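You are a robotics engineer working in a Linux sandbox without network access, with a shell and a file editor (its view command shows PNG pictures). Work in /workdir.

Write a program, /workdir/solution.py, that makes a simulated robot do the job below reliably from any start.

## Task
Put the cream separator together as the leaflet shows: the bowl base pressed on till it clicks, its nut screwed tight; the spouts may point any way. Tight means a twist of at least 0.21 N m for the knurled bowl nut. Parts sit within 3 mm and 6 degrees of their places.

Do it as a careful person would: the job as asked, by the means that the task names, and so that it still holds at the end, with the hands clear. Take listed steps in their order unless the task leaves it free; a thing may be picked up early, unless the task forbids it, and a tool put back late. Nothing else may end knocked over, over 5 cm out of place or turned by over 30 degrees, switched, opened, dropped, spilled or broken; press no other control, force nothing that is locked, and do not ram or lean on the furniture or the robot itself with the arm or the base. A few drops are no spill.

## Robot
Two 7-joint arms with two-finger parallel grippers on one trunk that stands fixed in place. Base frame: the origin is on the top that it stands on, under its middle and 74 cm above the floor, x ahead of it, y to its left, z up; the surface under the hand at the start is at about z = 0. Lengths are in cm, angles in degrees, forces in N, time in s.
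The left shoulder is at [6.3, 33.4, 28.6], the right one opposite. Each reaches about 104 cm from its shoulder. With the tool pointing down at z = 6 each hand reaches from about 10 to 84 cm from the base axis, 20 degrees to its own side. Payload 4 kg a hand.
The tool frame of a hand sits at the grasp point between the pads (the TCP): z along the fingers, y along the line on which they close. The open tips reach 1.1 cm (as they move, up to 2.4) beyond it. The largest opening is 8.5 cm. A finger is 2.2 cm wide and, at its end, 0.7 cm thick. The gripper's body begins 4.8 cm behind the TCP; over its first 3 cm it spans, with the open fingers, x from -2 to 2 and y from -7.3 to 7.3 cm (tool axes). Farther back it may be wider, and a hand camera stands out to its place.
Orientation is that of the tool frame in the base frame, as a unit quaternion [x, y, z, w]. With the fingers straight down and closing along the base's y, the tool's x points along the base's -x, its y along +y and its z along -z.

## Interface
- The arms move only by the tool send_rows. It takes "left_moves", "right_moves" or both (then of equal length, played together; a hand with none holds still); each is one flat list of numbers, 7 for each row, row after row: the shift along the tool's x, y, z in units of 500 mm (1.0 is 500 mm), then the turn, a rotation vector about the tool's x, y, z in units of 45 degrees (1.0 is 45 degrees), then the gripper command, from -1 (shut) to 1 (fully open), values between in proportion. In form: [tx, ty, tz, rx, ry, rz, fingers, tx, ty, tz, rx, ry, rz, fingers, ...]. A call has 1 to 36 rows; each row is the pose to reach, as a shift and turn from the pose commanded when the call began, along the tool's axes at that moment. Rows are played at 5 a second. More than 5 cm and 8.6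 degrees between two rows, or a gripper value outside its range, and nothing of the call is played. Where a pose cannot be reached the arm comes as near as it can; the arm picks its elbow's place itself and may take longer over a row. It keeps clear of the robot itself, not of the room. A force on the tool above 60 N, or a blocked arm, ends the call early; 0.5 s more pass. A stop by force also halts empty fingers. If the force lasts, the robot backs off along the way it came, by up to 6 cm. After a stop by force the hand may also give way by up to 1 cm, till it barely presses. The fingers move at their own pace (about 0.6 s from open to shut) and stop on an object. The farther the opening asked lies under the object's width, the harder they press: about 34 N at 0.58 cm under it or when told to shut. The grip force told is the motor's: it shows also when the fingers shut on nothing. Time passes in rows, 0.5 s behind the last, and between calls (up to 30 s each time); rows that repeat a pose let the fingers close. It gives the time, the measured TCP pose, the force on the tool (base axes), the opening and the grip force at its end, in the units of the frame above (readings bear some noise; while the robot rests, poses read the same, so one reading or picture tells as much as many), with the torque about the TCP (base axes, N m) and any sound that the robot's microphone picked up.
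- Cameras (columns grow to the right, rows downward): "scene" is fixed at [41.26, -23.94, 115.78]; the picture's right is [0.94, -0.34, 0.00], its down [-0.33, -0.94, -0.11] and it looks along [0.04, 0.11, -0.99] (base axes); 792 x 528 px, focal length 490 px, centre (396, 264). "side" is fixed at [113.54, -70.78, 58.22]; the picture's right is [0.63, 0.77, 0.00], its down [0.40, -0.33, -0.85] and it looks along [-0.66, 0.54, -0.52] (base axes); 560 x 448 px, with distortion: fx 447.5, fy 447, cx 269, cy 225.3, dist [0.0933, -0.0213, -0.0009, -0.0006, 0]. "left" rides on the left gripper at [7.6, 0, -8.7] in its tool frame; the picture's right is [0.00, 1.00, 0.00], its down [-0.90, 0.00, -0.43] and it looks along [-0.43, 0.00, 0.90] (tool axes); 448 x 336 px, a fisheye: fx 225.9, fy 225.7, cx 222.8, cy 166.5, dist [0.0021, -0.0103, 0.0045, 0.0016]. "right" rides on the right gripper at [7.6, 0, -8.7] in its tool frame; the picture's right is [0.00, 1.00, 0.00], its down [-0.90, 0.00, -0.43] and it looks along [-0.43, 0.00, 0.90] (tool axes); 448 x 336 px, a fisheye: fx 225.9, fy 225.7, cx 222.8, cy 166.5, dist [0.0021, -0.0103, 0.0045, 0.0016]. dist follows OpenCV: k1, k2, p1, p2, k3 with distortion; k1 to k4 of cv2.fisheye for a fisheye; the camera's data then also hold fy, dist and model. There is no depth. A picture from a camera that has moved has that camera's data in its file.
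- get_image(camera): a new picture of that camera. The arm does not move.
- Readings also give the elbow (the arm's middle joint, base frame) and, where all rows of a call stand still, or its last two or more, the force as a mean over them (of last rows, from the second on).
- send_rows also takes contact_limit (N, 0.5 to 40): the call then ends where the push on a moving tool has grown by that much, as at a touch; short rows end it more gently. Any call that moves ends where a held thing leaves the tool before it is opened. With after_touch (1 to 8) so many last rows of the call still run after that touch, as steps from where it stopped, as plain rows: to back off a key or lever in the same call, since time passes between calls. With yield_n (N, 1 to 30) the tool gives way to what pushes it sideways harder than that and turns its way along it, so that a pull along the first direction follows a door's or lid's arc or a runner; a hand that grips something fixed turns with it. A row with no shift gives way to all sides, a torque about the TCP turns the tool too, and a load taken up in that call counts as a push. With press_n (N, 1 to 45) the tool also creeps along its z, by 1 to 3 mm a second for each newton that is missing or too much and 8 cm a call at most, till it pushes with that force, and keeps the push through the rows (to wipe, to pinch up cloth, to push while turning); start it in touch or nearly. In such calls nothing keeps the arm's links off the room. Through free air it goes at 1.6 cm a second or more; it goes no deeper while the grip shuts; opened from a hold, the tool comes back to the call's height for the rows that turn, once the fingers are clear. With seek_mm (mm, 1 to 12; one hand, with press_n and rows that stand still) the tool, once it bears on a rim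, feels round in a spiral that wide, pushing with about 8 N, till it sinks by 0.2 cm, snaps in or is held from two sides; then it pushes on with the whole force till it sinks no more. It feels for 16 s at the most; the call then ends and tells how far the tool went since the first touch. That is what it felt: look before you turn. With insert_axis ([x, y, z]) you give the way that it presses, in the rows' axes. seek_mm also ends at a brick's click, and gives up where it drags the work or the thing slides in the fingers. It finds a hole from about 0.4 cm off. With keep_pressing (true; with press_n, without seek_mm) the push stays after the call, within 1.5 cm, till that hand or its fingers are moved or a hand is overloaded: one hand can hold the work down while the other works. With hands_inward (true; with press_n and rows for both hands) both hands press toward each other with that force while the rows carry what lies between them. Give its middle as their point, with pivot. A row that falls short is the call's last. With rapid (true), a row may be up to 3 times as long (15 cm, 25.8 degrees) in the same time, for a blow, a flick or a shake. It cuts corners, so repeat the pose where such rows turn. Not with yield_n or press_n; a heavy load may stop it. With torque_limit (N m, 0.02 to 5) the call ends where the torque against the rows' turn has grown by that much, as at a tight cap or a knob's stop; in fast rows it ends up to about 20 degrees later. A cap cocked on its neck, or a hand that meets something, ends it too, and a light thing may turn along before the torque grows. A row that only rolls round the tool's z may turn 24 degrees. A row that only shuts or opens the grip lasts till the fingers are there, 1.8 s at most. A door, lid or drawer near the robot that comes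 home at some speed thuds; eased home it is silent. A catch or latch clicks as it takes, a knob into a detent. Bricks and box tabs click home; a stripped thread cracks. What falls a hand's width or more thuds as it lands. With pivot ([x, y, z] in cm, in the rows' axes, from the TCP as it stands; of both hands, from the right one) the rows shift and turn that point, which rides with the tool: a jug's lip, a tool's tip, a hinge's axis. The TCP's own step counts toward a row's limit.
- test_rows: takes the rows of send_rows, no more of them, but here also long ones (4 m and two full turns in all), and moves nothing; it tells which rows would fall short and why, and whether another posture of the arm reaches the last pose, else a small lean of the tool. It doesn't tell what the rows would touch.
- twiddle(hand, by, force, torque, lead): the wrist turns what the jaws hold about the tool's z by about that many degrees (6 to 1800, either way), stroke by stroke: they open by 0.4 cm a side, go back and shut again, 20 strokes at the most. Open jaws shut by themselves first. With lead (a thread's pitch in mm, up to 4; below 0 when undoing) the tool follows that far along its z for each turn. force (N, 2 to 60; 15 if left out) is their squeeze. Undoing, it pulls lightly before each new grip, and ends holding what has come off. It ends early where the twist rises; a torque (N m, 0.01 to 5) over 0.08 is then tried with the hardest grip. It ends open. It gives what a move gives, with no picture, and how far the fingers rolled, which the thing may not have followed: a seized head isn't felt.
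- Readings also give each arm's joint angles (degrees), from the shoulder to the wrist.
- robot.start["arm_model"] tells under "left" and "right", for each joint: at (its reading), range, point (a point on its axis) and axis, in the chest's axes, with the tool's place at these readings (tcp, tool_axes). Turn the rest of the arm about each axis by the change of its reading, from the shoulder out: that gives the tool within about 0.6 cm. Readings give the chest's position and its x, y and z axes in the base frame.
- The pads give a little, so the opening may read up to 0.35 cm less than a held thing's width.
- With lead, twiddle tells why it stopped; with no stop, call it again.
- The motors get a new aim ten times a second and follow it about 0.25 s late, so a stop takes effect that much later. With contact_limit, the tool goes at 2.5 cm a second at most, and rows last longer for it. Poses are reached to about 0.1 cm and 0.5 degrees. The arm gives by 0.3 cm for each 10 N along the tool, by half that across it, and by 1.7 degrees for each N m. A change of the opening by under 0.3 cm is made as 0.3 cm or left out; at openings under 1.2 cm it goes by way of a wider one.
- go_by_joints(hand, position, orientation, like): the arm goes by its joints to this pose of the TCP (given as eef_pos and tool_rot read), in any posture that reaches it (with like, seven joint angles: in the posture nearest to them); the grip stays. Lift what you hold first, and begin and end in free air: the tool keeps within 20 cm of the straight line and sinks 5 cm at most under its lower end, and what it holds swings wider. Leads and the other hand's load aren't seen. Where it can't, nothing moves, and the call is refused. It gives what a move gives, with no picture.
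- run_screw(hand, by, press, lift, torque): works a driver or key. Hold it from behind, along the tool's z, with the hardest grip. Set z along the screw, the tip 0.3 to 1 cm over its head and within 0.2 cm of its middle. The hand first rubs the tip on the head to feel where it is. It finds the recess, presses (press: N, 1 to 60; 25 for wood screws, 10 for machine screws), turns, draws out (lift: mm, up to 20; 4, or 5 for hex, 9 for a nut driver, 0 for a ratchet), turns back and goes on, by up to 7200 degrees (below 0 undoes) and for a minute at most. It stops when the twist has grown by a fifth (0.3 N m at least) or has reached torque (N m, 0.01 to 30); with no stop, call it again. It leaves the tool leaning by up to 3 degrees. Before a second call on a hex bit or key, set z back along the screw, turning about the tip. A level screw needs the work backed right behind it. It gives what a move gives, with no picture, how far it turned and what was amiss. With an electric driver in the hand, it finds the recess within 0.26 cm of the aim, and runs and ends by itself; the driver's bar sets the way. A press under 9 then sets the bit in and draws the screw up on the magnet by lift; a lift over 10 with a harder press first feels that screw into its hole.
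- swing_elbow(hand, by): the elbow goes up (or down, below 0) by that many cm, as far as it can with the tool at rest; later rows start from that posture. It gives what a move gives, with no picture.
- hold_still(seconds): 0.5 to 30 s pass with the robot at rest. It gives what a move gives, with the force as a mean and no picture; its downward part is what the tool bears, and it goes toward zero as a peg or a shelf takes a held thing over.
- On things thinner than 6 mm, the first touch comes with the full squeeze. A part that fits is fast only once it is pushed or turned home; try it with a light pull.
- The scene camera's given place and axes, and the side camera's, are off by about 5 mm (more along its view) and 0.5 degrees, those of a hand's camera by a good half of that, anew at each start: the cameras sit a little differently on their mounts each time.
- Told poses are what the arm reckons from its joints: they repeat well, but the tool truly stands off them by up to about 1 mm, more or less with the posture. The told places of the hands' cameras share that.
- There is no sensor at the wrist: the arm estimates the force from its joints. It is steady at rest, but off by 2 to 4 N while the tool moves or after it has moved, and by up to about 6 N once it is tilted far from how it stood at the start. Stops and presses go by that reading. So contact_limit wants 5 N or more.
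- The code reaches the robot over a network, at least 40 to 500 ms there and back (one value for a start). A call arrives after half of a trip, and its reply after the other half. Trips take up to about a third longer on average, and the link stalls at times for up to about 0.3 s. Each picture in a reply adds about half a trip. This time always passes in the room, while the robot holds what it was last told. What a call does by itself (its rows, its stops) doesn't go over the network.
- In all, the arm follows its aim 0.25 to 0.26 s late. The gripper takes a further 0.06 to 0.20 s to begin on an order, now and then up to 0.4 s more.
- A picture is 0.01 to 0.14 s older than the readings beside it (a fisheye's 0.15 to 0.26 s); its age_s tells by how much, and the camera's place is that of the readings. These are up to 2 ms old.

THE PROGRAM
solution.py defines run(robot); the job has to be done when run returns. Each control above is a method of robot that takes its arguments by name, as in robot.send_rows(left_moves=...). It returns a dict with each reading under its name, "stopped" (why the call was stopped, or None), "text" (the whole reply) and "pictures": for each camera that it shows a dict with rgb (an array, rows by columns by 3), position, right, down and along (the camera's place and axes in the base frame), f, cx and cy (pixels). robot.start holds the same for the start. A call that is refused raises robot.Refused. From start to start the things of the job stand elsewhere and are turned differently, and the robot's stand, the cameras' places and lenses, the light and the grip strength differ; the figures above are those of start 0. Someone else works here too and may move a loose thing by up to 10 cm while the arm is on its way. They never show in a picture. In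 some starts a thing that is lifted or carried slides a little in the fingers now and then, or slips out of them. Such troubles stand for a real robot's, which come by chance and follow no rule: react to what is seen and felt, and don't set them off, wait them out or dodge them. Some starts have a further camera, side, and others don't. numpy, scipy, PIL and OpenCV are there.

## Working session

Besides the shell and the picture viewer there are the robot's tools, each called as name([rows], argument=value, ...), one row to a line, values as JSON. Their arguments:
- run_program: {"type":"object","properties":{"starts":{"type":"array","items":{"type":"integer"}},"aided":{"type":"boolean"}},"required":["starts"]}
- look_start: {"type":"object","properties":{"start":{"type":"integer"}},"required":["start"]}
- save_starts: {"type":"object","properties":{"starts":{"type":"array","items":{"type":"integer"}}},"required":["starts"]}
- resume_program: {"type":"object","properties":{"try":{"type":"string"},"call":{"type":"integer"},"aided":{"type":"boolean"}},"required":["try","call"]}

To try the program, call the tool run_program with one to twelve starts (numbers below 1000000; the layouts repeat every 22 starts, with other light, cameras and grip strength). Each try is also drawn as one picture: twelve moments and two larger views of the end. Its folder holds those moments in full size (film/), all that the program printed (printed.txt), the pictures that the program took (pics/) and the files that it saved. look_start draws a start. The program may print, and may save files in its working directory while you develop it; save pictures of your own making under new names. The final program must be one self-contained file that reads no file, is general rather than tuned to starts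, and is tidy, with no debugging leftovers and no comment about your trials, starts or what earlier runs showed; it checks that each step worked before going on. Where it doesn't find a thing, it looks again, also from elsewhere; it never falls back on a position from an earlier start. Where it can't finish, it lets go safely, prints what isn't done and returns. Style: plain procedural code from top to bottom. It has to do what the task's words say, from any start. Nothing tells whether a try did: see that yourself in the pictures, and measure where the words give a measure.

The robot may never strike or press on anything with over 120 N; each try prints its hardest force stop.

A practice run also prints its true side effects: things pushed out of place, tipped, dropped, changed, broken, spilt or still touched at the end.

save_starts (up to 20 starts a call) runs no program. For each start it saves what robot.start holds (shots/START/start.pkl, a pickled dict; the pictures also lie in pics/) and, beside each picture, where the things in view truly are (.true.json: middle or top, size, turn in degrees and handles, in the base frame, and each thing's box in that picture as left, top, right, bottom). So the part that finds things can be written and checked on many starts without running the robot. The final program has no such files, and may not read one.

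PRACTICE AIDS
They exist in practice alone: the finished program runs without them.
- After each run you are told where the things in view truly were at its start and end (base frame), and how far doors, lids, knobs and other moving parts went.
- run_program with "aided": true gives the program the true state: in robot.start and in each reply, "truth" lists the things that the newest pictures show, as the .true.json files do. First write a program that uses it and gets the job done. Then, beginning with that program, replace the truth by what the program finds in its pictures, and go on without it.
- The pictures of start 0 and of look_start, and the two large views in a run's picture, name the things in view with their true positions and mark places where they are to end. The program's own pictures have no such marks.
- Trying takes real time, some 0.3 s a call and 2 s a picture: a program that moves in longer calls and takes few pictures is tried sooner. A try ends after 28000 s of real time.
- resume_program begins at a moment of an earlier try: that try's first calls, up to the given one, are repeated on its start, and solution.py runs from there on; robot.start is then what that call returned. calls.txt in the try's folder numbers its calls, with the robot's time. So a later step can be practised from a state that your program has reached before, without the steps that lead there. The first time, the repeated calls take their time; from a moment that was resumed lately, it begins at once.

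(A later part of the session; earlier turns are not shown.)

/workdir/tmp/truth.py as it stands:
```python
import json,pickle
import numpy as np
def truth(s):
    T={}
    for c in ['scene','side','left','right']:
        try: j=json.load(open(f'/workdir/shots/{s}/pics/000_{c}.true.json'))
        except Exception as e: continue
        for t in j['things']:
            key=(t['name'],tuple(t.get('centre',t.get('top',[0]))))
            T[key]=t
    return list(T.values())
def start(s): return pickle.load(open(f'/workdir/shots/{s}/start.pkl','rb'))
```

View /workdir/tmp/c2.png

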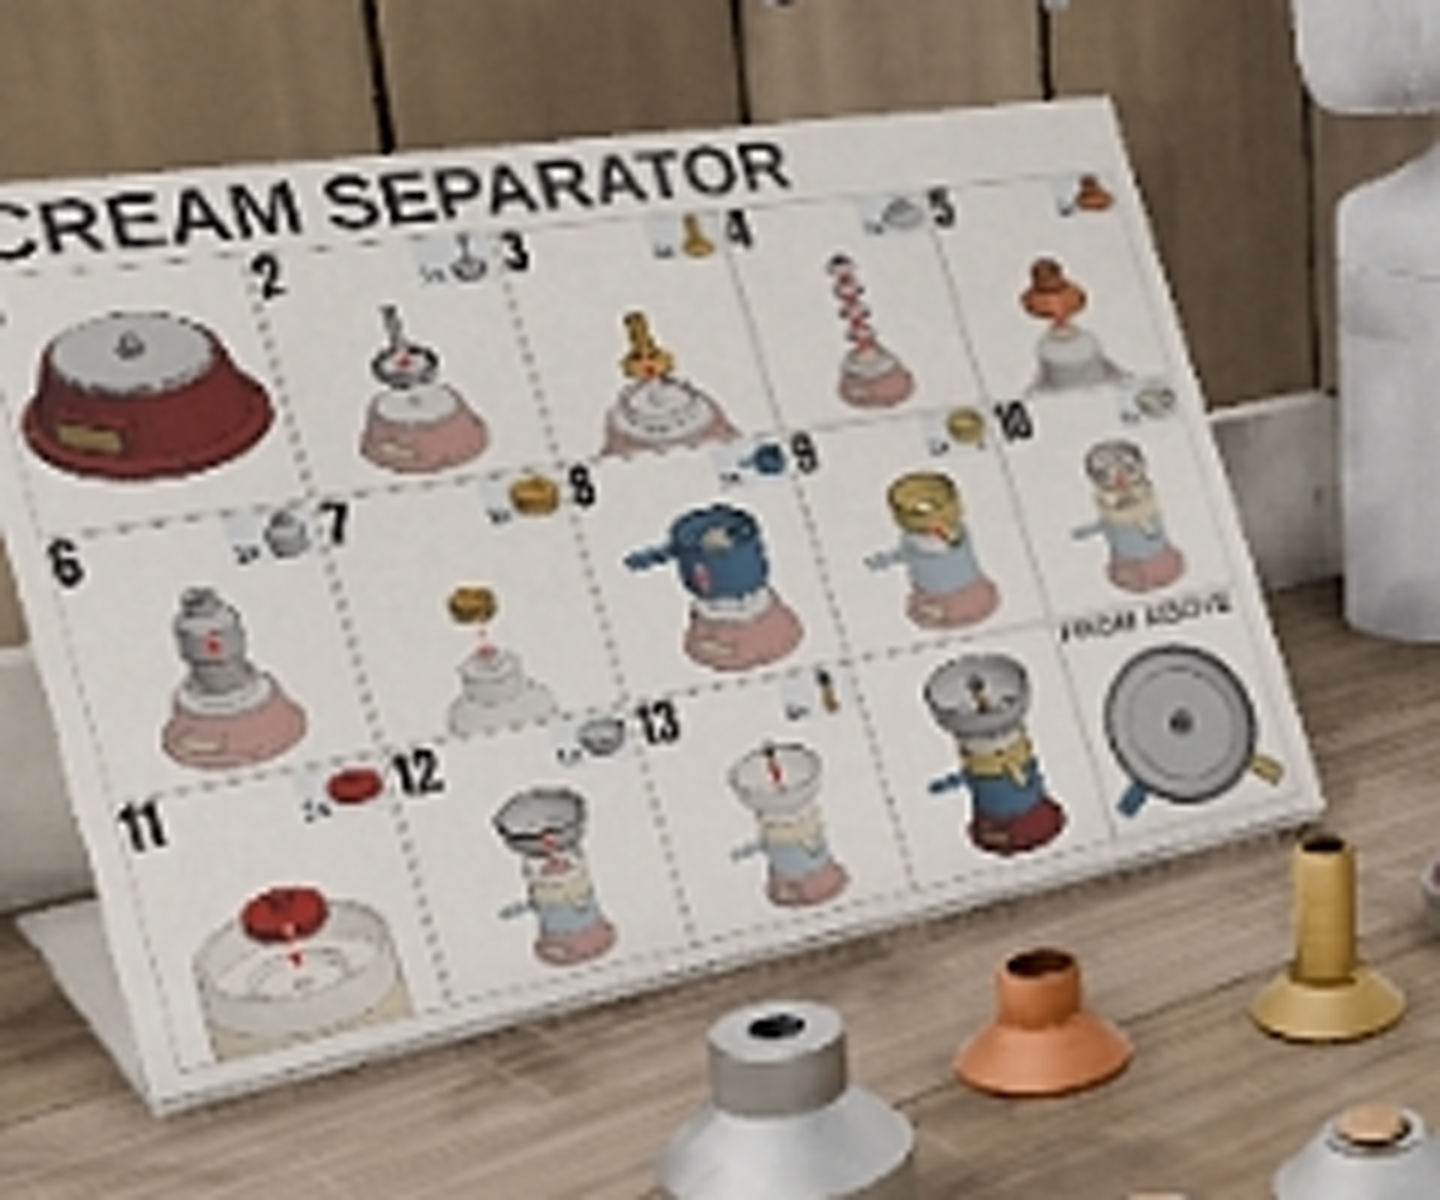

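```bash
cd /workdir; mkdir -p dev; cat > dev/lib0.py <<'E'
import time, pickle
import numpy as np, cv2
from scipy.spatial.transform import Rotation as Rot

def down(yaw=0.0):
    return Rot.from_euler('z', yaw, degrees=True).as_matrix() @ np.diag([-1., 1., -1.])

class S: pass
def init(robot):
    S.robot = robot; S.last = robot.start
    S.cmd = {h: meas(h) for h in ('left', 'right')}
    S.grip = {h: (1.0 if robot.start[h+'_finger_gap']>8.3 else -1.0) for h in ('left', 'right')}
    S.n = 0
def meas(h):
    return np.array(S.last[h + '_eef_pos'], float), Rot.from_quat(S.last[h + '_tool_rot']).as_matrix()
def show(h, tag=''):
    r = S.last; p, R = meas(h)
    print(tag, 't=%.1f' % r['time_s'], h, 'pos', p, 'err', np.round(p - S.cmd[h][0], 2), 'rerr', np.round(Rot.from_matrix(R @ S.cmd[h][1].T).as_rotvec(degrees=True), 2), 'F', r[h + '_force'], 'T', r[h + '_wrist_torque'], 'gap', r[h + '_finger_gap'], r[h + '_gripper_force'], 'J', r[h + '_joint angles'], 'stop', r['stopped'])
def rows_to(h, poses, grips):
    p0, R0 = S.cmd[h]; out = []
    for (p, R), g in zip(poses, grips):
        out += list(R0.T @ (p - p0) / 50) + list(Rot.from_matrix(R0.T @ R).as_rotvec(degrees=True) / 45) + [g]
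    return [float(v) for v in out]
def path(a, b, step=4.0, turn=8.0):
    rv = Rot.from_matrix(a[1].T @ b[1]).as_rotvec(degrees=True)
    n = max(1, int(np.ceil(max(np.linalg.norm(b[0] - a[0]) / step, np.linalg.norm(rv) / turn))))
    return [(a[0] + (b[0] - a[0]) * k / n, a[1] @ Rot.from_rotvec(rv * k / n, degrees=True).as_matrix()) for k in range(1, n + 1)]
def move(h, p, R=None, g=None, step=4.0, turn=8.0, hold=0, **kw):
    R = S.cmd[h][1] if R is None else R
    g = S.grip[h] if g is None else g
    poses = path(S.cmd[h], (np.array(p, float), R), step, turn)
    poses += [poses[-1]] * hold
    S.grip[h] = g
    while poses:
        part, poses = poses[:36], poses[36:]
        S.last = S.robot.send_rows(**{h + '_moves': rows_to(h, part, [g] * len(part))}, **kw)
        if S.last['stopped'] or 'press_n' in kw:
            S.cmd[h] = meas(h); break
        S.cmd[h] = part[-1]
    return S.last
def jgo(h, p, R, like=None):
    kw = {} if like is None else {'like': list(like)}
    S.last = S.robot.go_by_joints(hand=h, position=[float(v) for v in p], orientation=[float(v) for v in Rot.from_matrix(R).as_quat()], **kw)
    S.cmd[h] = (np.array(p, float), R)
    return S.last
def snap(c, tag):
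    r = S.robot.get_image(camera=c)
    pic = r['pictures'][c]
    d = dict(pic)
    for k, v in r.items():
        if k not in ('pictures',): d['r_' + k] = v
    for h in ('left','right'):
        d[h+'_pose'] = meas(h)
    pickle.dump(d, open('%s.pkl' % tag, 'wb'))
    S.n += 1
    return pic
def gap2g(gap): return float(np.clip(gap / 8.5 * 2 - 1, -1, 1))
CAMP = np.array([7.6, 0, -8.7])
CAMR = np.array([[0, 1, 0], [-0.9026, 0, -0.4304], [-0.4304, 0, 0.9026]]).T
def cam_look(target, dist, az, el):
    """tool pose with the camera looking at target from dist, heading az, looking down by el"""
    a, e = np.radians(az), np.radians(el)
    along = np.array([np.cos(a) * np.cos(e), np.sin(a) * np.cos(e), -np.sin(e)])
    right = np.array([np.sin(a), -np.cos(a), 0])
    dn = np.cross(along, right)
    Rc = np.array([right, dn, along]).T
    R = Rot.from_matrix(Rc @ CAMR.T).as_matrix()
    return np.array(target) - dist * along - R @ CAMP, R
E
cat > dev/cam.py <<'E'
import numpy as np, cv2, json, pickle
def project(c, P):
    P = np.asarray(P, float)
    d = P - np.asarray(c['position'])
    x, y, z = d @ np.asarray(c['right']), d @ np.asarray(c['down']), d @ np.asarray(c['along'])
    m = c.get('model')
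    if m == 'fisheye':
        r = np.hypot(x, y); t = np.arctan2(r, z); k = c['dist']; t2 = t * t
        s = t * (1 + t2 * (k[0] + t2 * (k[1] + t2 * (k[2] + t2 * k[3])))) / np.maximum(r, 1e-9)
        u, v = x * s, y * s
    else:
        u, v = x / z, y / z
        if m:
            k = c['dist']; r2 = u * u + v * v; g = 1 + r2 * (k[0] + r2 * (k[1] + r2 * k[4]))
            u, v = u * g + 2 * k[2] * u * v + k[3] * (r2 + 2 * u * u), v * g + k[2] * (r2 + 2 * v * v) + 2 * k[3] * u * v
    return np.stack([c['cx'] + c['f'] * u, c['cy'] + c.get('fy', c['f']) * v], -1)
def ray(c, uv):
    uv = np.asarray(uv, float)
    u, v = (uv[..., 0] - c['cx']) / c['f'], (uv[..., 1] - c['cy']) / c.get('fy', c['f'])
    m = c.get('model')
    if m == 'fisheye':
        k = c['dist']; r = np.hypot(u, v); t = r.copy()
        for _ in range(8):
            t2 = t * t; t = r / (1 + t2 * (k[0] + t2 * (k[1] + t2 * (k[2] + t2 * k[3]))))
        s = np.sin(t) / np.maximum(r, 1e-9); x, y, z = u * s, v * s, np.cos(t)
    else:
        x, y = u, v
        if m:
            k = c['dist']
            for _ in range(8):
                r2 = x * x + y * y; g = 1 + r2 * (k[0] + r2 * (k[1] + r2 * k[4]))
                x, y = (u - 2 * k[2] * x * y - k[3] * (r2 + 2 * x * x)) / g, (v - k[2] * (r2 + 2 * y * y) - 2 * k[3] * x * y) / g
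        z = np.ones_like(u)
    d = x[..., None] * np.asarray(c['right']) + y[..., None] * np.asarray(c['down']) + z[..., None] * np.asarray(c['along'])
    return d / np.linalg.norm(d, axis=-1, keepdims=True)
def at_z(c, uv, z):
    d = ray(c, uv); p = np.asarray(c['position'])
    return p + d * ((z - p[2]) / d[..., 2])[..., None]
def tri(obs):
    A = np.zeros((3, 3)); b = np.zeros(3)
    for c, uv in obs:
        d = ray(c, uv); M = np.eye(3) - np.outer(d, d); A += M; b += M @ np.asarray(c['position'])
    return np.linalg.solve(A, b)
def ortho(c, x0, x1, y0, y1, z, res):
    xs = np.arange(x0, x1, res); ys = np.arange(y0, y1, res)
    P = np.stack(np.broadcast_arrays(xs[:, None], ys[None, :], z), -1)
    uv = project(c, P).astype(np.float32)
    return cv2.remap(c['rgb'], uv[..., 0], uv[..., 1], cv2.INTER_CUBIC)
E
cat > tmp/t.py <<'E'
import sys; sys.path.insert(0,'tmp'); sys.path.insert(0,'dev')
from truth import *; from cam import *
st=start(3); c=st['pictures']['scene']
print('housing',at_z(c,[404,202],6),'base',at_z(c,[311,172],1),'nut',at_z(c,[373,323],1),'leaf',at_z(c,[410,132],0.3), at_z(c,[230,150],0.3))
for t in truth(3): print(t['name'],t['centre'],t['yaw'])
st=start(19); c=st['pictures']['side']
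print(at_z(c,[160/6,120+1110/6],0),at_z(c,[1320/6,120+815/6],0))
ims=[]
for s in range(6):
    st=start(s); c=st['pictures']['scene']
    ims.append(ortho(c,-10,90,-90,80,1,0.25)[...,::-1])
cv2.imwrite('tmp/c.png',np.vstack([np.hstack(ims[i:i+2]) for i in (0,2,4)]))
E
python3 tmp/t.py
```

```text
housing [39.64744962 19.99798614  6.        ] base [30.33245177  5.50082919  1.        ] nut [57.31226799 12.98366429  1.        ] leaf [24.51373632 22.96166278  0.3       ] [24.2633063  -7.90584834  0.3       ]
bowl distributor [37.1, -4.6, 3.0] 80.0
bowl disc [54.3, -17.8, 3.5] 90.0
bowl disc [54.3, -10.3, 3.5] 90.0
bowl disc [54.3, -2.8, 3.5] 90.0
bowl disc [54.3, 4.7, 3.5] 90.0
bowl disc [46.7, -17.8, 3.5] 90.0
bowl disc [46.7, -10.3, 3.5] 90.0
bowl disc [46.7, -2.8, 3.5] 90.0
necked disc [33.7, -12.7, 1.7] 93.0
bowl hood [32.1, -25.7, 3.9] 58.0
skim milk spout [52.9, 31.0, 3.7] -102.0
cream spout [46.4, 56.4, 2.4] -67.0
float chamber [31.8, 35.8, 1.7] 58.0
milk float [50.8, 13.4, 1.2] 83.0
milk tank [26.7, 55.2, 3.6] 94.0
tap plug [46.7, 4.7, 5.1] 90.0
[ 57.47304098 -69.25378619   0.        ] [ 31.61275606 -35.9096227    0.        ]
```

View /workdir/tmp/c.png

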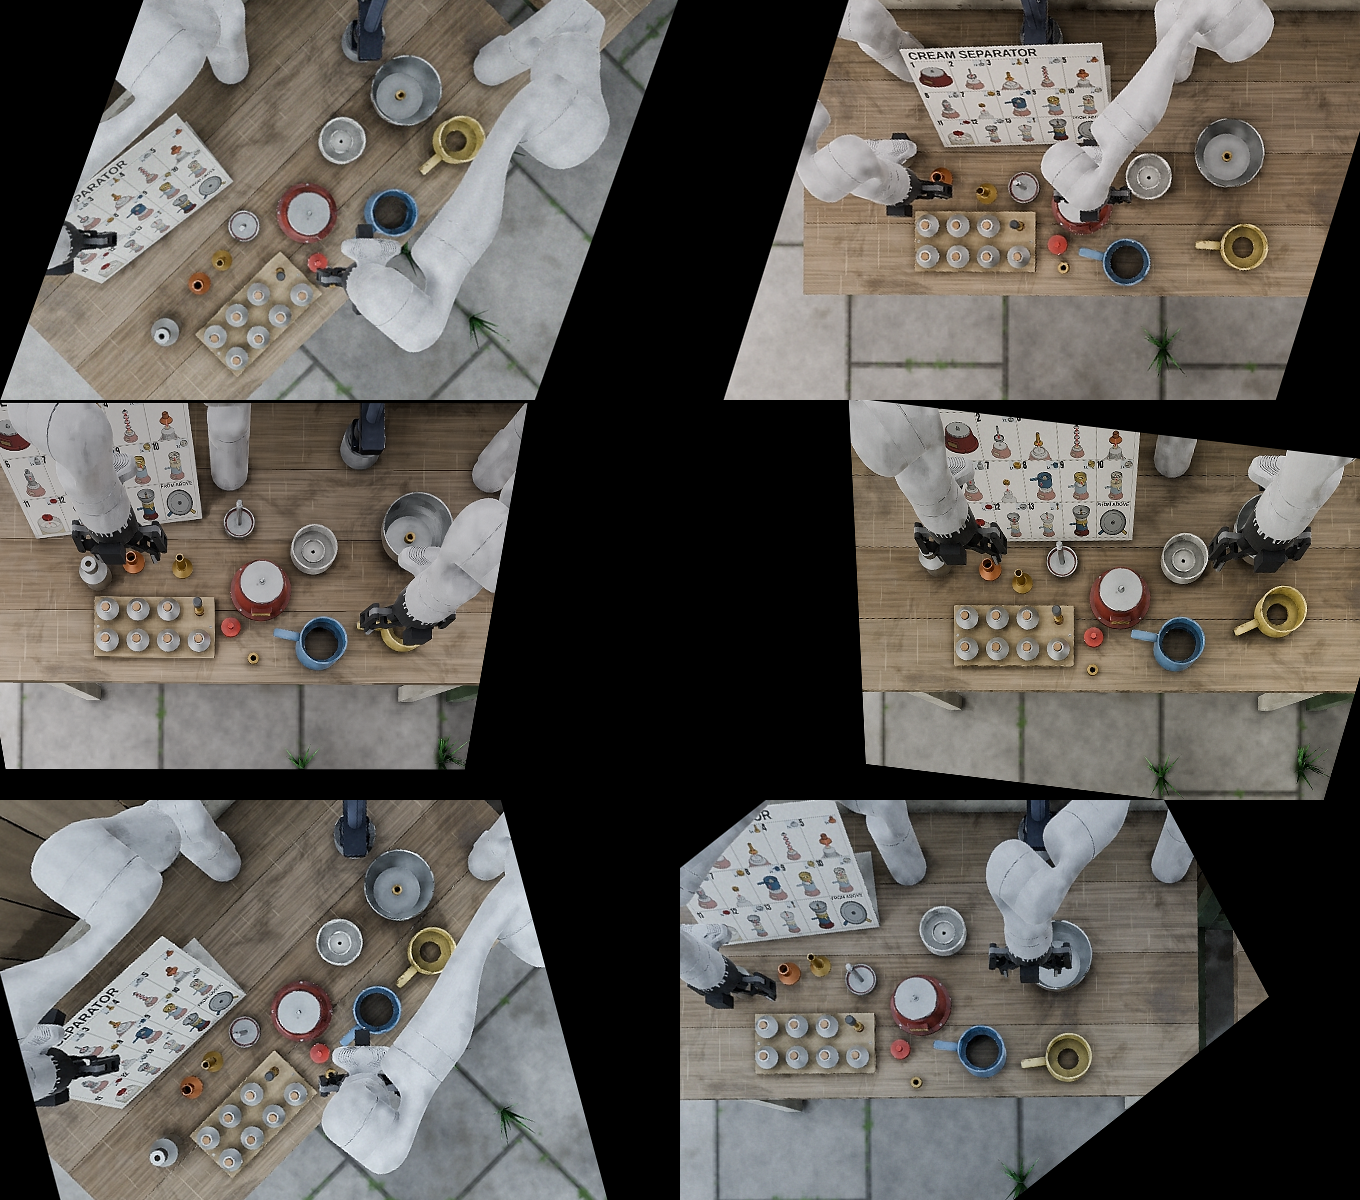

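```bash
cd /workdir; cat > dev/e1.py <<'E'
def run(robot):
    init(robot)
    t0=time.time()
    r = move('left', [48, 55, 38], down(0)); show('left')
    print(r['text']); print(r.keys(), r['pictures'].keys())
    move('right', [48, 0, 32], down(0)); show('right')
    move('right', [48, 0, 32], down(90), turn=20); show('right')
    move('right', [48, 0, 32], down(180), turn=20); show('right')
    snap('scene','scene0')
    p,R=cam_look([17,2,13],32,180,42)
    print(p); move('right',p,R); show('right'); snap('right','leaf_all')
    for i,(zz,xx) in enumerate([(17,14.5),(8,20)]):
        for j,y in enumerate([-11,2,15] if i==0 else [15,2,-11]):
            p,R=cam_look([xx,y,zz],19,180,42 if i==0 else 50)
            move('right',p,R); show('right'); snap('right','leaf_%d%d'%(i,j))
    print(time.time()-t0)
E
cat dev/lib0.py dev/e1.py > solution.py
```

```text
(no output)
```

run_program(starts=[3], aided=true)

```text
start 3: the program ran to its end; ended at 19 s after 19 calls; force stops 0; side effects: none; picture: runs/003_start3/film.png
truly, at the start (base frame, cm): bowl distributor middle [37.1, -4.6, 3.0], turned 80.0 degrees; bowl disc middle [54.3, -17.8, 3.5], turned 90.0 degrees; bowl disc middle [54.3, -10.3, 3.5], turned 90.0 degrees; bowl disc middle [54.3, -2.8, 3.5], turned 90.0 degrees; bowl disc middle [54.3, 4.7, 3.5], turned 90.0 degrees; bowl disc middle [46.7, -17.8, 3.5], turned 90.0 degrees; bowl disc middle [46.7, -10.3, 3.5], turned 90.0 degrees; bowl disc middle [46.7, -2.8, 3.5], turned 90.0 degrees; necked disc middle [33.7, -12.7, 1.7], turned 93.0 degrees; bowl hood middle [32.1, -25.7, 3.9], turned 58.0 degrees; skim milk spout middle [52.9, 31.0, 3.7], turned -102.0 degrees; cream spout middle [46.4, 56.4, 2.4], turned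 -67.0 degrees; float chamber middle [31.8, 35.8, 1.7], turned 58.0 degrees; milk float middle [50.8, 13.4, 1.2], turned 83.0 degrees; milk tank middle [26.7, 55.2, 3.6], turned 94.0 degrees; tap plug middle [46.7, 4.7, 5.1], turned 90.0 degrees
truly, at the end (base frame, cm): bowl distributor middle [37.1, -4.6, 3.0], turned 80.0 degrees; bowl disc middle [54.3, -17.8, 3.5], turned 90.0 degrees; bowl disc middle [54.3, -10.3, 3.5], turned 90.0 degrees; bowl disc middle [54.3, -2.8, 3.5], turned 90.0 degrees; bowl disc middle [54.3, 4.7, 3.5], turned 90.0 degrees; bowl disc middle [46.7, -17.8, 3.5], turned 90.0 degrees; bowl disc middle [46.7, -10.3, 3.5], turned 90.0 degrees; bowl disc middle [46.7, -2.8, 3.5], turned 90.0 degrees; necked disc middle [33.7, -12.7, 1.7], turned 93.0 degrees; bowl hood middle [32.1, -25.7, 3.9], turned 58.0 degrees; skim milk spout middle [52.9, 31.0, 3.7], turned -102.0 degrees; cream spout middle [46.4, 56.4, 2.4], turned -67.0 degrees; float chamber middle [31.8, 35.8, 1.7], turned 58.0 degrees; milk float middle [50.8, 13.4, 1.2], turned 83.0 degrees; milk tank middle [26.7, 55.2, 3.6], turned 94.0 degrees; tap plug middle [46.7, 4.7, 5.1], turned 90.0 degrees
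t', 'left_force', 'left_wrist_torque', 'left_finger_gap', 'left_gripper_force', 'left_joint angles', 'left_elbow', 'right_eef_pos', 'right_tool_rot', 'right_force', 'right_wrist_torque', 'right_finger_gap', 'right_gripper_force', 'right_joint angles', 'right_elbow', "left joints allow a turn about the tool's z of", 'chest position', 'chest axes', 'truth', 'pictures']) dict_keys([])
 t=2.9 right pos [47.99  0.08 32.02] err [-0.01  0.08  0.02] rerr [-0.11  0.    0.  ] F [0.5, -0.5, 0.5] T [0.0, 0.01, -0.04] gap 8.52 0.1 J [26.8, 33.6, -22.8, 60.3, 12.4, 88.4, 133.5] stop None
 t=5.8 right pos [ 4.793e+01 -2.000e-02  3.196e+01] err [-0.07 -0.02 -0.04] rerr [  0.24  -0.08 -15.6 ] F [-0.3, -0.4, 0.7] T [-0.02, -0.12, 0.02] gap 8.52 0.1 J [10.9, 63.5, -107.8, 60.1, 73.6, 117.2, 175.1] stop None
 t=6.7 right pos [47.84  0.   31.98] err [-0.16  0.   -0.02] rerr [   0.13    0.13 -105.11] F [0.5, -1.3, 0.4] T [0.17, 0.07, 0.05] gap 8.52 0.0 J [10.9, 63.4, -107.9, 60.3, 73.5, 117.2, 175.4] stop None
[34.59845971  2.         24.65355676]
 t=7.8 right pos [47.72  0.13 31.79] err [13.12 -1.87  7.14] rerr [ 47.78 -62.71  65.09] F [1.5, 0.2, -0.5] T [0.09, 0.22, -0.01] gap 8.52 0.0 J [11.0, 63.9, -108.8, 61.6, 74.8, 117.4, 175.3] stop None
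 t=9.0 right pos [ 4.852e+01 -3.000e-02  3.086e+01] err [26.08 10.97 10.91] rerr [ 47.68 -63.38  64.95] F [1.9, -0.6, -0.8] T [-0.03, 0.19, -0.03] gap 8.52 0.1 J [10.4, 65.5, -109.9, 62.6, 76.7, 117.1, 175.4] stop None
 t=10.9 right pos [35.81  3.14 30.62] err [13.37  1.14 10.67] rerr [ 47.45 -63.26  65.09] F [2.0, 0.3, -1.3] T [-0.08, 0.18, 0.04] gap 8.52 0.1 J [12.7, 56.1, -101.1, 78.2, 59.4, 105.7, 157.2] stop None
 t=12.7 right pos [23.21  6.34 30.33] err [ 0.77 -8.66 10.38] rerr [ 47.45 -63.26  65.09] F [0.8, -0.9, -1.3] T [0.17, -0.08, 0.1] gap 8.52 0.1 J [23.4, 51.7, -99.8, 85.9, 53.2, 100.7, 139.7] stop None
 t=14.4 right pos [25.44 15.11 32.9 ] err [-2.01  0.11 20.87] rerr [ 47.26 -62.81  64.98] F [0.2, -1.3, -1.3] T [0.23, -0.09, -0.01] gap 8.52 0.0 J [31.2, 52.5, -96.4, 72.7, 60.6, 99.4, 145.9] stop None
 t=16.3 right pos [38.08 11.87 33.13] err [10.63  9.87 21.1 ] rerr [ 47.37 -62.81  64.91] F [-0.6, 0.6, -0.1] T [-0.09, -0.23, -0.04] gap 8.52 0.1 J [21.4, 56.0, -97.5, 64.7, 64.5, 102.2, 163.0] stop None
 t=18.7 right pos [47.93  9.26 33.37] err [20.48 20.26 21.34] rerr [ 47.3  -63.33  64.81] F [-0.1, 0.7, -0.1] T [-0.12, -0.03, -0.04] gap 8.52 0.0 J [22.1, 67.8, -119.2, 52.9, 90.4, 117.6, 175.2] stop None
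33.44985556602478
```

```bash
cd /workdir; ls runs/003_start3 runs/003_start3/*/; head -c 3500 runs/003_start3/printed.txt; cat runs/003_start3/calls.txt | cut -c1-400
```

```text
runs/003_start3:
calls.txt
film
film.png
leaf_00.pkl
leaf_01.pkl
leaf_02.pkl
leaf_10.pkl
leaf_11.pkl
leaf_12.pkl
leaf_all.pkl
pics
printed.txt
scene0.pkl
solution.py

runs/003_start3/film/:
00_0s.png
01_0s.png
02_6s.png
03_6s.png
04_7s.png
05_7s.png
06_13s.png
07_13s.png
08_19s.png
09_19s.png
10_19s.png
11_19s.png

runs/003_start3/pics/:
000_left.json
000_left.png
000_right.json
000_right.png
000_scene.json
000_scene.png
000_side.json
000_side.png
006_scene.json
006_scene.png
008_right.json
008_right.png
010_right.json
010_right.png
012_right.json
012_right.png
015_right.json
015_right.png
017_right.json
017_right.png
019_right.json
019_right.png
022_right.json
022_right.png
 t=1.6 left pos [47.97 55.06 38.05] err [-0.03  0.06  0.05] rerr [ 0.    0.   -0.11] F [1.4, -1.0, 1.1] T [0.16, 0.24, 0.17] gap 8.52 0.1 J [3.9, 28.3, 58.0, 66.3, -24.0, 97.2, -132.4] stop None
time_s: 1.6
left_eef_pos: [47.97, 55.06, 38.05]
left_tool_rot: [0.001, 1.0, 0.0, 0.0]
left_force: [1.4, -1.0, 1.1]
left_wrist_torque: [0.16, 0.24, 0.17]
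left_finger_gap: 8.52
left_gripper_force: 0.1
left_joint angles: [3.9, 28.3, 58.0, 66.3, -24.0, 97.2, -132.4]
left_elbow: [26.49, 32.4, 65.42]
right_eef_pos: [45.09, -9.01, 30.6]
right_tool_rot: [0.0, 1.0, 0.001, 0.001]
right_force: [-0.4, 0.2, -0.6]
right_wrist_torque: [0.01, -0.15, 0.0]
right_finger_gap: 8.52
right_gripper_force: 0.0
right_joint angles: [16.2, 22.7, -23.0, 80.1, 8.8, 78.8, 140.7]
right_elbow: [21.5, -29.09, 67.5]
left joints allow a turn about the tool's z of: [330.0, -60.0]
chest position: [0.01, 0.0, 28.59]
chest axes: [[1.0, 0.0001, 0.0], [-0.0001, 1.0, 0.0], [0.0, 0.0, 1.0]]
dict_keys(['stopped', 'text', 'time_s', 'left_eef_pos', 'left_tool_rot', 'left_force', 'left_wrist_torque', 'left_finger_gap', 'left_gripper_force', 'left_joint angles', 'left_elbow', 'right_eef_pos', 'right_tool_rot', 'right_force', 'right_wrist_torque', 'right_finger_gap', 'right_gripper_force', 'right_joint angles', 'right_elbow', "left joints allow a turn about the tool's z of", 'chest position', 'chest axes', 'truth', 'pictures']) dict_keys([])
 t=2.9 right pos [47.99  0.08 32.02] err [-0.01  0.08  0.02] rerr [-0.11  0.    0.  ] F [0.5, -0.5, 0.5] T [0.0, 0.01, -0.04] gap 8.52 0.1 J [26.8, 33.6, -22.8, 60.3, 12.4, 88.4, 133.5] stop None
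 t=5.8 right pos [ 4.793e+01 -2.000e-02  3.196e+01] err [-0.07 -0.02 -0.04] rerr [  0.24  -0.08 -15.6 ] F [-0.3, -0.4, 0.7] T [-0.02, -0.12, 0.02] gap 8.52 0.1 J [10.9, 63.5, -107.8, 60.1, 73.6, 117.2, 175.1] stop None
 t=6.7 right pos [47.84  0.   31.98] err [-0.16  0.   -0.02] rerr [   0.13    0.13 -105.11] F [0.5, -1.3, 0.4] T [0.17, 0.07, 0.05] gap 8.52 0.0 J [10.9, 63.4, -107.9, 60.3, 73.5, 117.2, 175.4] stop None
[34.59845971  2.         24.65355676]
 t=7.8 right pos [47.72  0.13 31.79] err [13.12 -1.87  7.14] rerr [ 47.78 -62.71  65.09] F [1.5, 0.2, -0.5] T [0.09, 0.22, -0.01] gap 8.52 0.0 J [11.0, 63.9, -108.8, 61.6, 74.8, 117.4, 175.3] stop None
 t=9.0 right pos [ 4.852e+01 -3.000e-02  3.086e+01] err [26.08 10.97 10.91] rerr [ 47.68 -63.38  64.95] F [1.9, -0.6, -0.8] T [-0.03, 0.19, -0.03] gap 8.52 0.1 J [10.4, 65.5, -109.9, 62.6, 76.7, 117.1, 175.4] stop None
 t=10.9 right pos [35.81  3.14 30.62] err [13.37  1.14 10.67] rerr [ 47.45 -63.26  65.09] F [2.0, 0.3, -1.3] T [-0.08, 0.18, 0.04] gap 8.52 0.1 J [12.7, 56.1, -101.1, 78.2, 59.4, 105.7, 157.2] stop None
 t=12.7 right pos [23.21  6.34 30.33] err [ 0.77 -8.66 10.38] rerr [ 47.45 -63.26  65.09] F [0.8, -0.9, -1.3] T [0.17, -0.08, 0.1] gap 8.52 0.1 J [23.4, 51.7, -99.8, 85.9, 53.2, 100.7, 139.7] stop None
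 t=14.4 right pos [25.44 15.11 32.9 ] err [-2.01  0.11 20.87] rerr [ 47.26 -62.81  64.98] F [0.2, -1.3, -1.3] T [0.23, -0.09, -0.01] gap 8.52 0.0 J [31.2, 52.5, -96.4, 72.7, 60.6, 99.4, 145.9] stop None
 t=16.3 right pos [38.08 11.87 33.13] err [10.63  9.87 21.1 ] rerr [ 47.37 -62.81  64.91] F [-0.6, 0.6, -0.1] T [-0.09, -0.23, -0.04] gap 8.52 0.1 J [21.4, 56.0, -97.5, 64.7, 64.5, 102.2, 163.0] stop None
 t=18.7 right pos [47.93  9.26 33.37] err [20.48 20.26 21.34] rerr [ 47.3  -63.33  64.81] F [-0.1, 0.7, -0.1] T [-0.12, -0.03, -0.04] gap 8.52 0.0 J [22.1, 67.8, -119.2, 52.9, 90.4, 117.6, 175.2] stop N1 1.6 s send_rows
2 2.9 s send_rows
3 5.8 s send_rows
4 6.7 s send_rows
5 6.9 s get_image
6 7.8 s send_rows
7 8.0 s get_image
8 9.0 s send_rows
9 9.3 s get_image
10 10.9 s send_rows
11 11.1 s get_image
12 12.7 s send_rows
13 12.9 s get_image
14 14.4 s send_rows
15 14.6 s get_image
16 16.3 s send_rows
17 16.5 s get_image
18 18.7 s send_rows
19 18.8 s get_image
```

View /workdir/runs/003_start3/film.png

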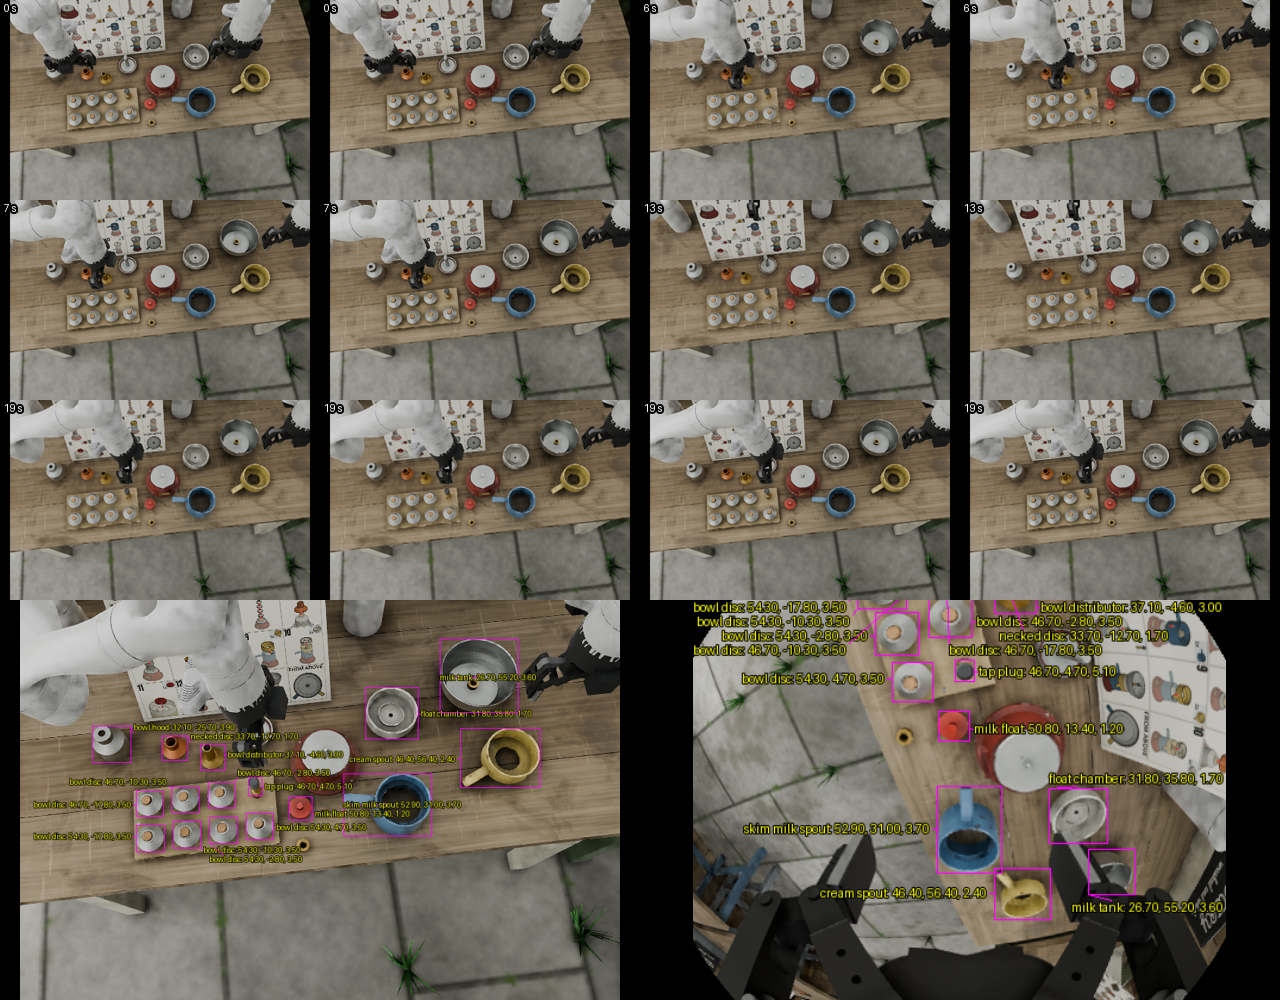

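```bash
cd /workdir; python3 - <<'E'
s=open('dev/lib0.py').read()
s=s.replace("right = np.array([np.sin(a), -np.cos(a), 0])","right = -np.array([np.sin(a), -np.cos(a), 0])")
s=s.replace("        S.cmd[h] = part[-1]\n","""        S.cmd[h] = part[-1]
        pm, Rm = meas(h)
        if np.linalg.norm(pm - part[-1][0]) > 1.5 or Rot.from_matrix(Rm.T @ part[-1][1]).magnitude() > 0.06:
            print('FELL SHORT', S.last['text'][-400:]); S.cmd[h] = meas(h); break
""")
s+='''
def fk(h, q):
    m = S.robot.start['arm_model'][h] if 'arm_model' in S.robot.start else S.model[h]
    R = np.eye(3); t = np.zeros(3); axes = []; pts = []
    for a, p, d in zip(np.array(m['axis']), np.array(m['point']), np.radians(np.array(q) - m['at'])):
        axes.append(R @ a); pts.append(R @ p + t)
        Ri = Rot.from_rotvec(a / np.linalg.norm(a) * d).as_matrix()
        t = R @ (p - Ri @ p) + t; R = R @ Ri
    chest = np.array(S.robot.start['chest position'])
    return R @ m['tcp'] + t + chest, R @ Rot.from_matrix(np.array(m['tool_axes']).T).as_matrix(), np.array(axes), np.array(pts) + chest
def ik(h, p, R):
    from scipy.optimize import least_squares
    sg = 1 if h == 'right' else -1
    sh = np.array([6, -33 * sg]); az = np.degrees(np.arctan2(p[1] - sh[1], p[0] - sh[0]))
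    yaw = np.degrees(np.arctan2(-R[0, 1], R[1, 1]))
    q0 = np.array([sg * az, 30, 0, 70, 0, 80, sg * ((yaw - az) % 360 - 180)])
    rg = np.array(S.robot.start['arm_model'][h]['range'])
    def f(q):
        pp, RR, _, _ = fk(h, q)
        return np.r_[pp - p, Rot.from_matrix(RR @ R.T).as_rotvec() * 30, q[2] * 0.001]
    r = least_squares(f, np.clip(q0, rg[:, 0] + 2, rg[:, 1] - 2), bounds=(rg[:, 0] + 1, rg[:, 1] - 1))
    return r.x, np.linalg.norm(r.fun[:6])
def jmove(h, p, R):
    q, e = ik(h, np.array(p, float), R)
    print('ik', np.round(q), round(e, 2))
    return jgo(h, p, R, [float(v) for v in q])
np.set_printoptions(suppress=True, precision=3, linewidth=200)
'''
open('dev/lib0.py','w').write(s)
E
cat > dev/e1.py <<'E'
def run(robot):
    init(robot)
    t0=time.time()
    jmove('left', [40, 60, 38], down(180)); show('left')
    jmove('right', [48, 0, 32], down(180)); show('right')
    print(S.last['text'])
    snap('scene','scene0')
    p,R=cam_look([17,2,13],32,180,42)
    print(p); move('right',p,R); show('right'); snap('right','leaf_all')
    for i,(zz,xx) in enumerate([(17,14.5),(8,20)]):
        for j,y in enumerate([-11,2,15] if i==0 else [15,2,-11]):
            p,R=cam_look([xx,y,zz],19,180,42 if i==0 else 50)
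            move('right',p,R,hold=1); show('right'); snap('right','leaf_%d%d'%(i,j))
    print(time.time()-t0)
E
cat dev/lib0.py dev/e1.py > solution.py; cat > tmp/t.py <<'E'
import sys; sys.path.insert(0,'tmp'); sys.path.insert(0,'dev')
from truth import *; from lib0 import *
class Rb: pass
r=Rb(); r.start=start(3); init(r)
for h in ('left','right'):
    print(fk(h,r.start[h+'_joint angles'])[:2], meas(h))
print(fk('right',[10.9, 63.5, -107.8, 60.1, 73.6, 117.2, 175.1]))
print(ik('right',np.array([48,0,32.]),down(180)))
for zz,xx,e in [(17,14.5,42),(8,20,50)]:
  for y in (-11,15):
    p,R=cam_look([xx,y,zz],19,180,e); print(p,R[:,2],ik('right',p,R))
E
python3 tmp/t.py
```

```text
(array([48.508, 39.731, 35.812]), array([[-1.   , -0.001, -0.001],
       [-0.001,  1.   ,  0.001],
       [ 0.001,  0.001, -1.   ]])) (array([48.54, 39.7 , 35.83]), array([[-1.,  0.,  0.],
       [ 0.,  1.,  0.],
       [ 0.,  0., -1.]]))
(array([45.037, -8.999, 30.635]), array([[-1.   , -0.001,  0.001],
       [-0.001,  1.   ,  0.001],
       [-0.001,  0.001, -1.   ]])) (array([45.09, -9.04, 30.6 ]), array([[-1.   , -0.   ,  0.002],
       [ 0.   ,  1.   ,  0.002],
       [-0.002,  0.002, -1.   ]]))
(array([47.933, -0.002, 31.949]), array([[-0.27 , -0.963,  0.   ],
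       [-0.963,  0.27 ,  0.003],
       [-0.003,  0.001, -1.   ]]), array([[ 0.   ,  0.   ,  1.   ],
       [-0.189,  0.982,  0.   ],
       [-0.879, -0.169, -0.446],
       [-0.359, -0.38 ,  0.852],
       [-0.166, -0.872, -0.459],
       [-0.982,  0.187,  0.   ],
       [-0.   , -0.003,  1.   ]]), array([[  6.01 , -33.   ,  15.76 ],
       [  6.111, -33.532,  28.59 ],
       [ 24.721, -30.595,  37.983],
       [ 42.983, -27.272,  47.912],
       [ 46.211,  -9.329,  58.034],
       [ 47.957,  -0.085,  62.899],
       [ 47.938,  -0.04 ,  46.159]]))
(array([ 38.036,  31.538,   0.   ,  61.197,  -0.003,  87.264, -38.026]), np.float64(1.994735326724153e-14))
[ 18.268 -11.     24.585] [-0.383 -0.    -0.924] (array([ 42.174,   8.501,  -0.   , 114.315, -15.445,  74.797, -35.774]), np.float64(1.1612994446861383e-10))
[18.268 15.    24.585] [-0.383 -0.    -0.924] (array([ 63.207,  34.653,  -0.   ,  73.962, -20.165,  82.453, -58.568]), np.float64(2.861112917526893e-13))
[ 22.676 -11.     16.036] [-0.25  -0.    -0.968] (array([ 41.807,  15.884,  -0.   , 121.325, -11.869,  54.296, -33.884]), np.float64(1.978570315199235e-11))
[22.676 15.    16.036] [-0.25  -0.    -0.968] (array([ 62.909,  38.898,  -0.   ,  80.319, -13.911,  68.101, -56.862]), np.float64(6.528042061571781e-11))
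```

run_program(starts=[3])

```text
start 3: the program ran to its end; ended at 35 s after 17 calls; force stops 0; side effects: none; picture: runs/004_start3/film.png
truly, at the start (base frame, cm): bowl distributor middle [37.1, -4.6, 3.0], turned 80.0 degrees; bowl disc middle [54.3, -17.8, 3.5], turned 90.0 degrees; bowl disc middle [54.3, -10.3, 3.5], turned 90.0 degrees; bowl disc middle [54.3, -2.8, 3.5], turned 90.0 degrees; bowl disc middle [54.3, 4.7, 3.5], turned 90.0 degrees; bowl disc middle [46.7, -17.8, 3.5], turned 90.0 degrees; bowl disc middle [46.7, -10.3, 3.5], turned 90.0 degrees; bowl disc middle [46.7, -2.8, 3.5], turned 90.0 degrees; necked disc middle [33.7, -12.7, 1.7], turned 93.0 degrees; bowl hood middle [32.1, -25.7, 3.9], turned 58.0 degrees; skim milk spout middle [52.9, 31.0, 3.7], turned -102.0 degrees; cream spout middle [46.4, 56.4, 2.4], turned -67.0 degrees; float chamber middle [31.8, 35.8, 1.7], turned 58.0 degrees; milk float middle [50.8, 13.4, 1.2], turned 83.0 degrees; milk tank middle [26.7, 55.2, 3.6], turned 94.0 degrees; tap plug middle [46.7, 4.7, 5.1], turned 90.0 degrees
truly, at the end (base frame, cm): bowl distributor middle [37.1, -4.6, 3.0], turned 80.0 degrees; bowl disc middle [54.3, -17.8, 3.5], turned 90.0 degrees; bowl disc middle [54.3, -10.3, 3.5], turned 90.0 degrees; bowl disc middle [54.3, -2.8, 3.5], turned 90.0 degrees; bowl disc middle [54.3, 4.7, 3.5], turned 90.0 degrees; bowl disc middle [46.7, -17.8, 3.5], turned 90.0 degrees; bowl disc middle [46.7, -10.3, 3.5], turned 90.0 degrees; bowl disc middle [46.7, -2.8, 3.5], turned 90.0 degrees; necked disc middle [33.7, -12.7, 1.7], turned 93.0 degrees; bowl hood middle [32.1, -25.7, 3.9], turned 58.0 degrees; skim milk spout middle [52.9,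 31.0, 3.7], turned -102.0 degrees; cream spout middle [46.4, 56.4, 2.4], turned -67.0 degrees; float chamber middle [31.8, 35.8, 1.7], turned 58.0 degrees; milk float middle [50.8, 13.4, 1.2], turned 83.0 degrees; milk tank middle [26.7, 55.2, 3.6], turned 94.0 degrees; tap plug middle [46.7, 4.7, 5.1], turned 90.0 degrees
rr [-0.11  0.11  0.23] F [-1.3, 0.5, 1.9] T [-0.16, -0.17, -0.13] gap 8.52 0.1 J [-37.4, 16.6, 1.7, 73.3, -0.5, 90.2, 38.9] stop None
ik [ 38.  32.   0.  61.  -0.  87. -38.] 0.0
 t=20.4 right pos [47.97 -0.03 32.  ] err [-0.03 -0.03  0.  ] rerr [0.11 0.11 0.11] F [0.2, -2.7, 0.3] T [0.35, -0.03, -0.06] gap 8.52 0.1 J [38.0, 31.5, 0.1, 61.3, -0.2, 87.2, -37.7] stop None
time_s: 20.4
left_eef_pos: [40.02, 60.0, 37.97]
left_tool_rot: [1.0, 0.002, -0.001, 0.001]
left_force: [-1.1, 0.6, 1.8]
left_wrist_torque: [-0.17, -0.16, -0.12]
left_finger_gap: 8.52
left_gripper_force: 0.0
left_joint angles: [-37.4, 16.6, 1.7, 73.4, -0.5, 90.2, 38.9]
left_elbow: [15.19, 40.68, 68.88]
right_eef_pos: [47.97, -0.03, 32.0]
right_tool_rot: [1.0, 0.001, -0.001, -0.001]
right_force: [0.2, -2.7, 0.3]
right_wrist_torque: [0.35, -0.03, -0.06]
right_finger_gap: 8.52
right_gripper_force: 0.1
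right_joint angles: [38.0, 31.5, 0.1, 61.3, -0.2, 87.2, -37.7]
right_elbow: [23.7, -19.91, 64.5]
chest position: [0.01, 0.0, 28.59]
chest axes: [[1.0, 0.0, 0.0], [0.0, 1.0, 0.0], [0.0, 0.0, 1.0]]
[30.429  2.    29.284]
 t=22.5 right pos [30.41  1.97 29.27] err [-0.02 -0.03 -0.01] rerr [ 0.11 -0.13 -0.02] F [1.7, -0.9, -0.3] T [0.0, 0.06, -0.13] gap 8.52 0.1 J [40.3, 28.4, -5.7, 76.1, -13.3, 91.5, -44.2] stop None
 t=24.7 right pos [ 18.31 -11.01  24.59] err [ 0.04 -0.01  0.  ] rerr [ 0.22 -0.02 -0.04] F [1.6, -0.5, -1.3] T [-0.05, 0.18, -0.12] gap 8.52 0.0 J [36.1, 8.6, -6.7, 114.2, -14.8, 74.5, -36.7] stop None
 t=26.7 right pos [18.21  2.03 24.53] err [-0.06  0.03 -0.06] rerr [ 0.13 -0.02  0.09] F [1.7, -3.0, -0.1] T [0.27, 0.08, -0.14] gap 8.52 0.0 J [47.2, 21.1, -11.2, 97.4, -15.6, 74.6, -52.1] stop None
 t=28.6 right pos [18.23 15.06 24.51] err [-0.04  0.06 -0.08] rerr [ 0.11 -0.02 -0.02] F [0.5, -2.7, 0.9] T [0.25, -0.14, -0.02] gap 8.52 0.0 J [56.9, 35.4, -11.4, 73.7, -14.2, 80.9, -63.3] stop None
 t=30.4 right pos [22.69 14.97 16.01] err [ 0.01 -0.03 -0.03] rerr [-0.1   0.2   0.13] F [-1.3, -1.2, -0.5] T [0.01, -0.29, 0.02] gap 8.52 0.1 J [58.0, 39.5, -8.4, 79.9, -8.5, 67.6, -61.0] stop None
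 t=32.3 right pos [22.59  1.96 16.05] err [-0.09 -0.04  0.01] rerr [0.01 0.09 0.11] F [0.6, 0.3, 0.4] T [-0.16, -0.04, 0.1] gap 8.52 0.0 J [48.4, 26.8, -9.1, 103.7, -9.5, 58.3, -51.1] stop None
 t=34.3 right pos [ 22.69 -10.98  16.05] err [0.01 0.02 0.01] rerr [0.01 0.09 0.11] F [1.9, 1.5, 1.0] T [-0.23, 0.09, 0.07] gap 8.52 0.1 J [35.7, 16.3, -7.4, 121.0, -9.7, 54.0, -36.4] stop None
48.97063755989075
```

```bash
cd /workdir; cat > tmp/t.py <<'E'
import sys; sys.path.insert(0,'tmp'); sys.path.insert(0,'dev')
from cam import *
L=lambda n: pickle.load(open(f'runs/004_start3/{n}.pkl','rb'))
c=L('leaf_all')
cv2.imwrite('tmp/c.png',cv2.resize(c['rgb'][::-1,::-1,::-1],None,fx=2.5,fy=2.5,interpolation=cv2.INTER_CUBIC))
ims=[cv2.resize(L('leaf_'+n)['rgb'][::-1,::-1,::-1][60:,30:-30],None,fx=2,fy=2,interpolation=cv2.INTER_CUBIC) for n in ['00','02','12','10']]
cv2.imwrite('tmp/c2.png',np.vstack([np.hstack(ims[:2]),np.hstack(ims[2:])]))
E
python3 tmp/t.py
```

```text
(no output)
```

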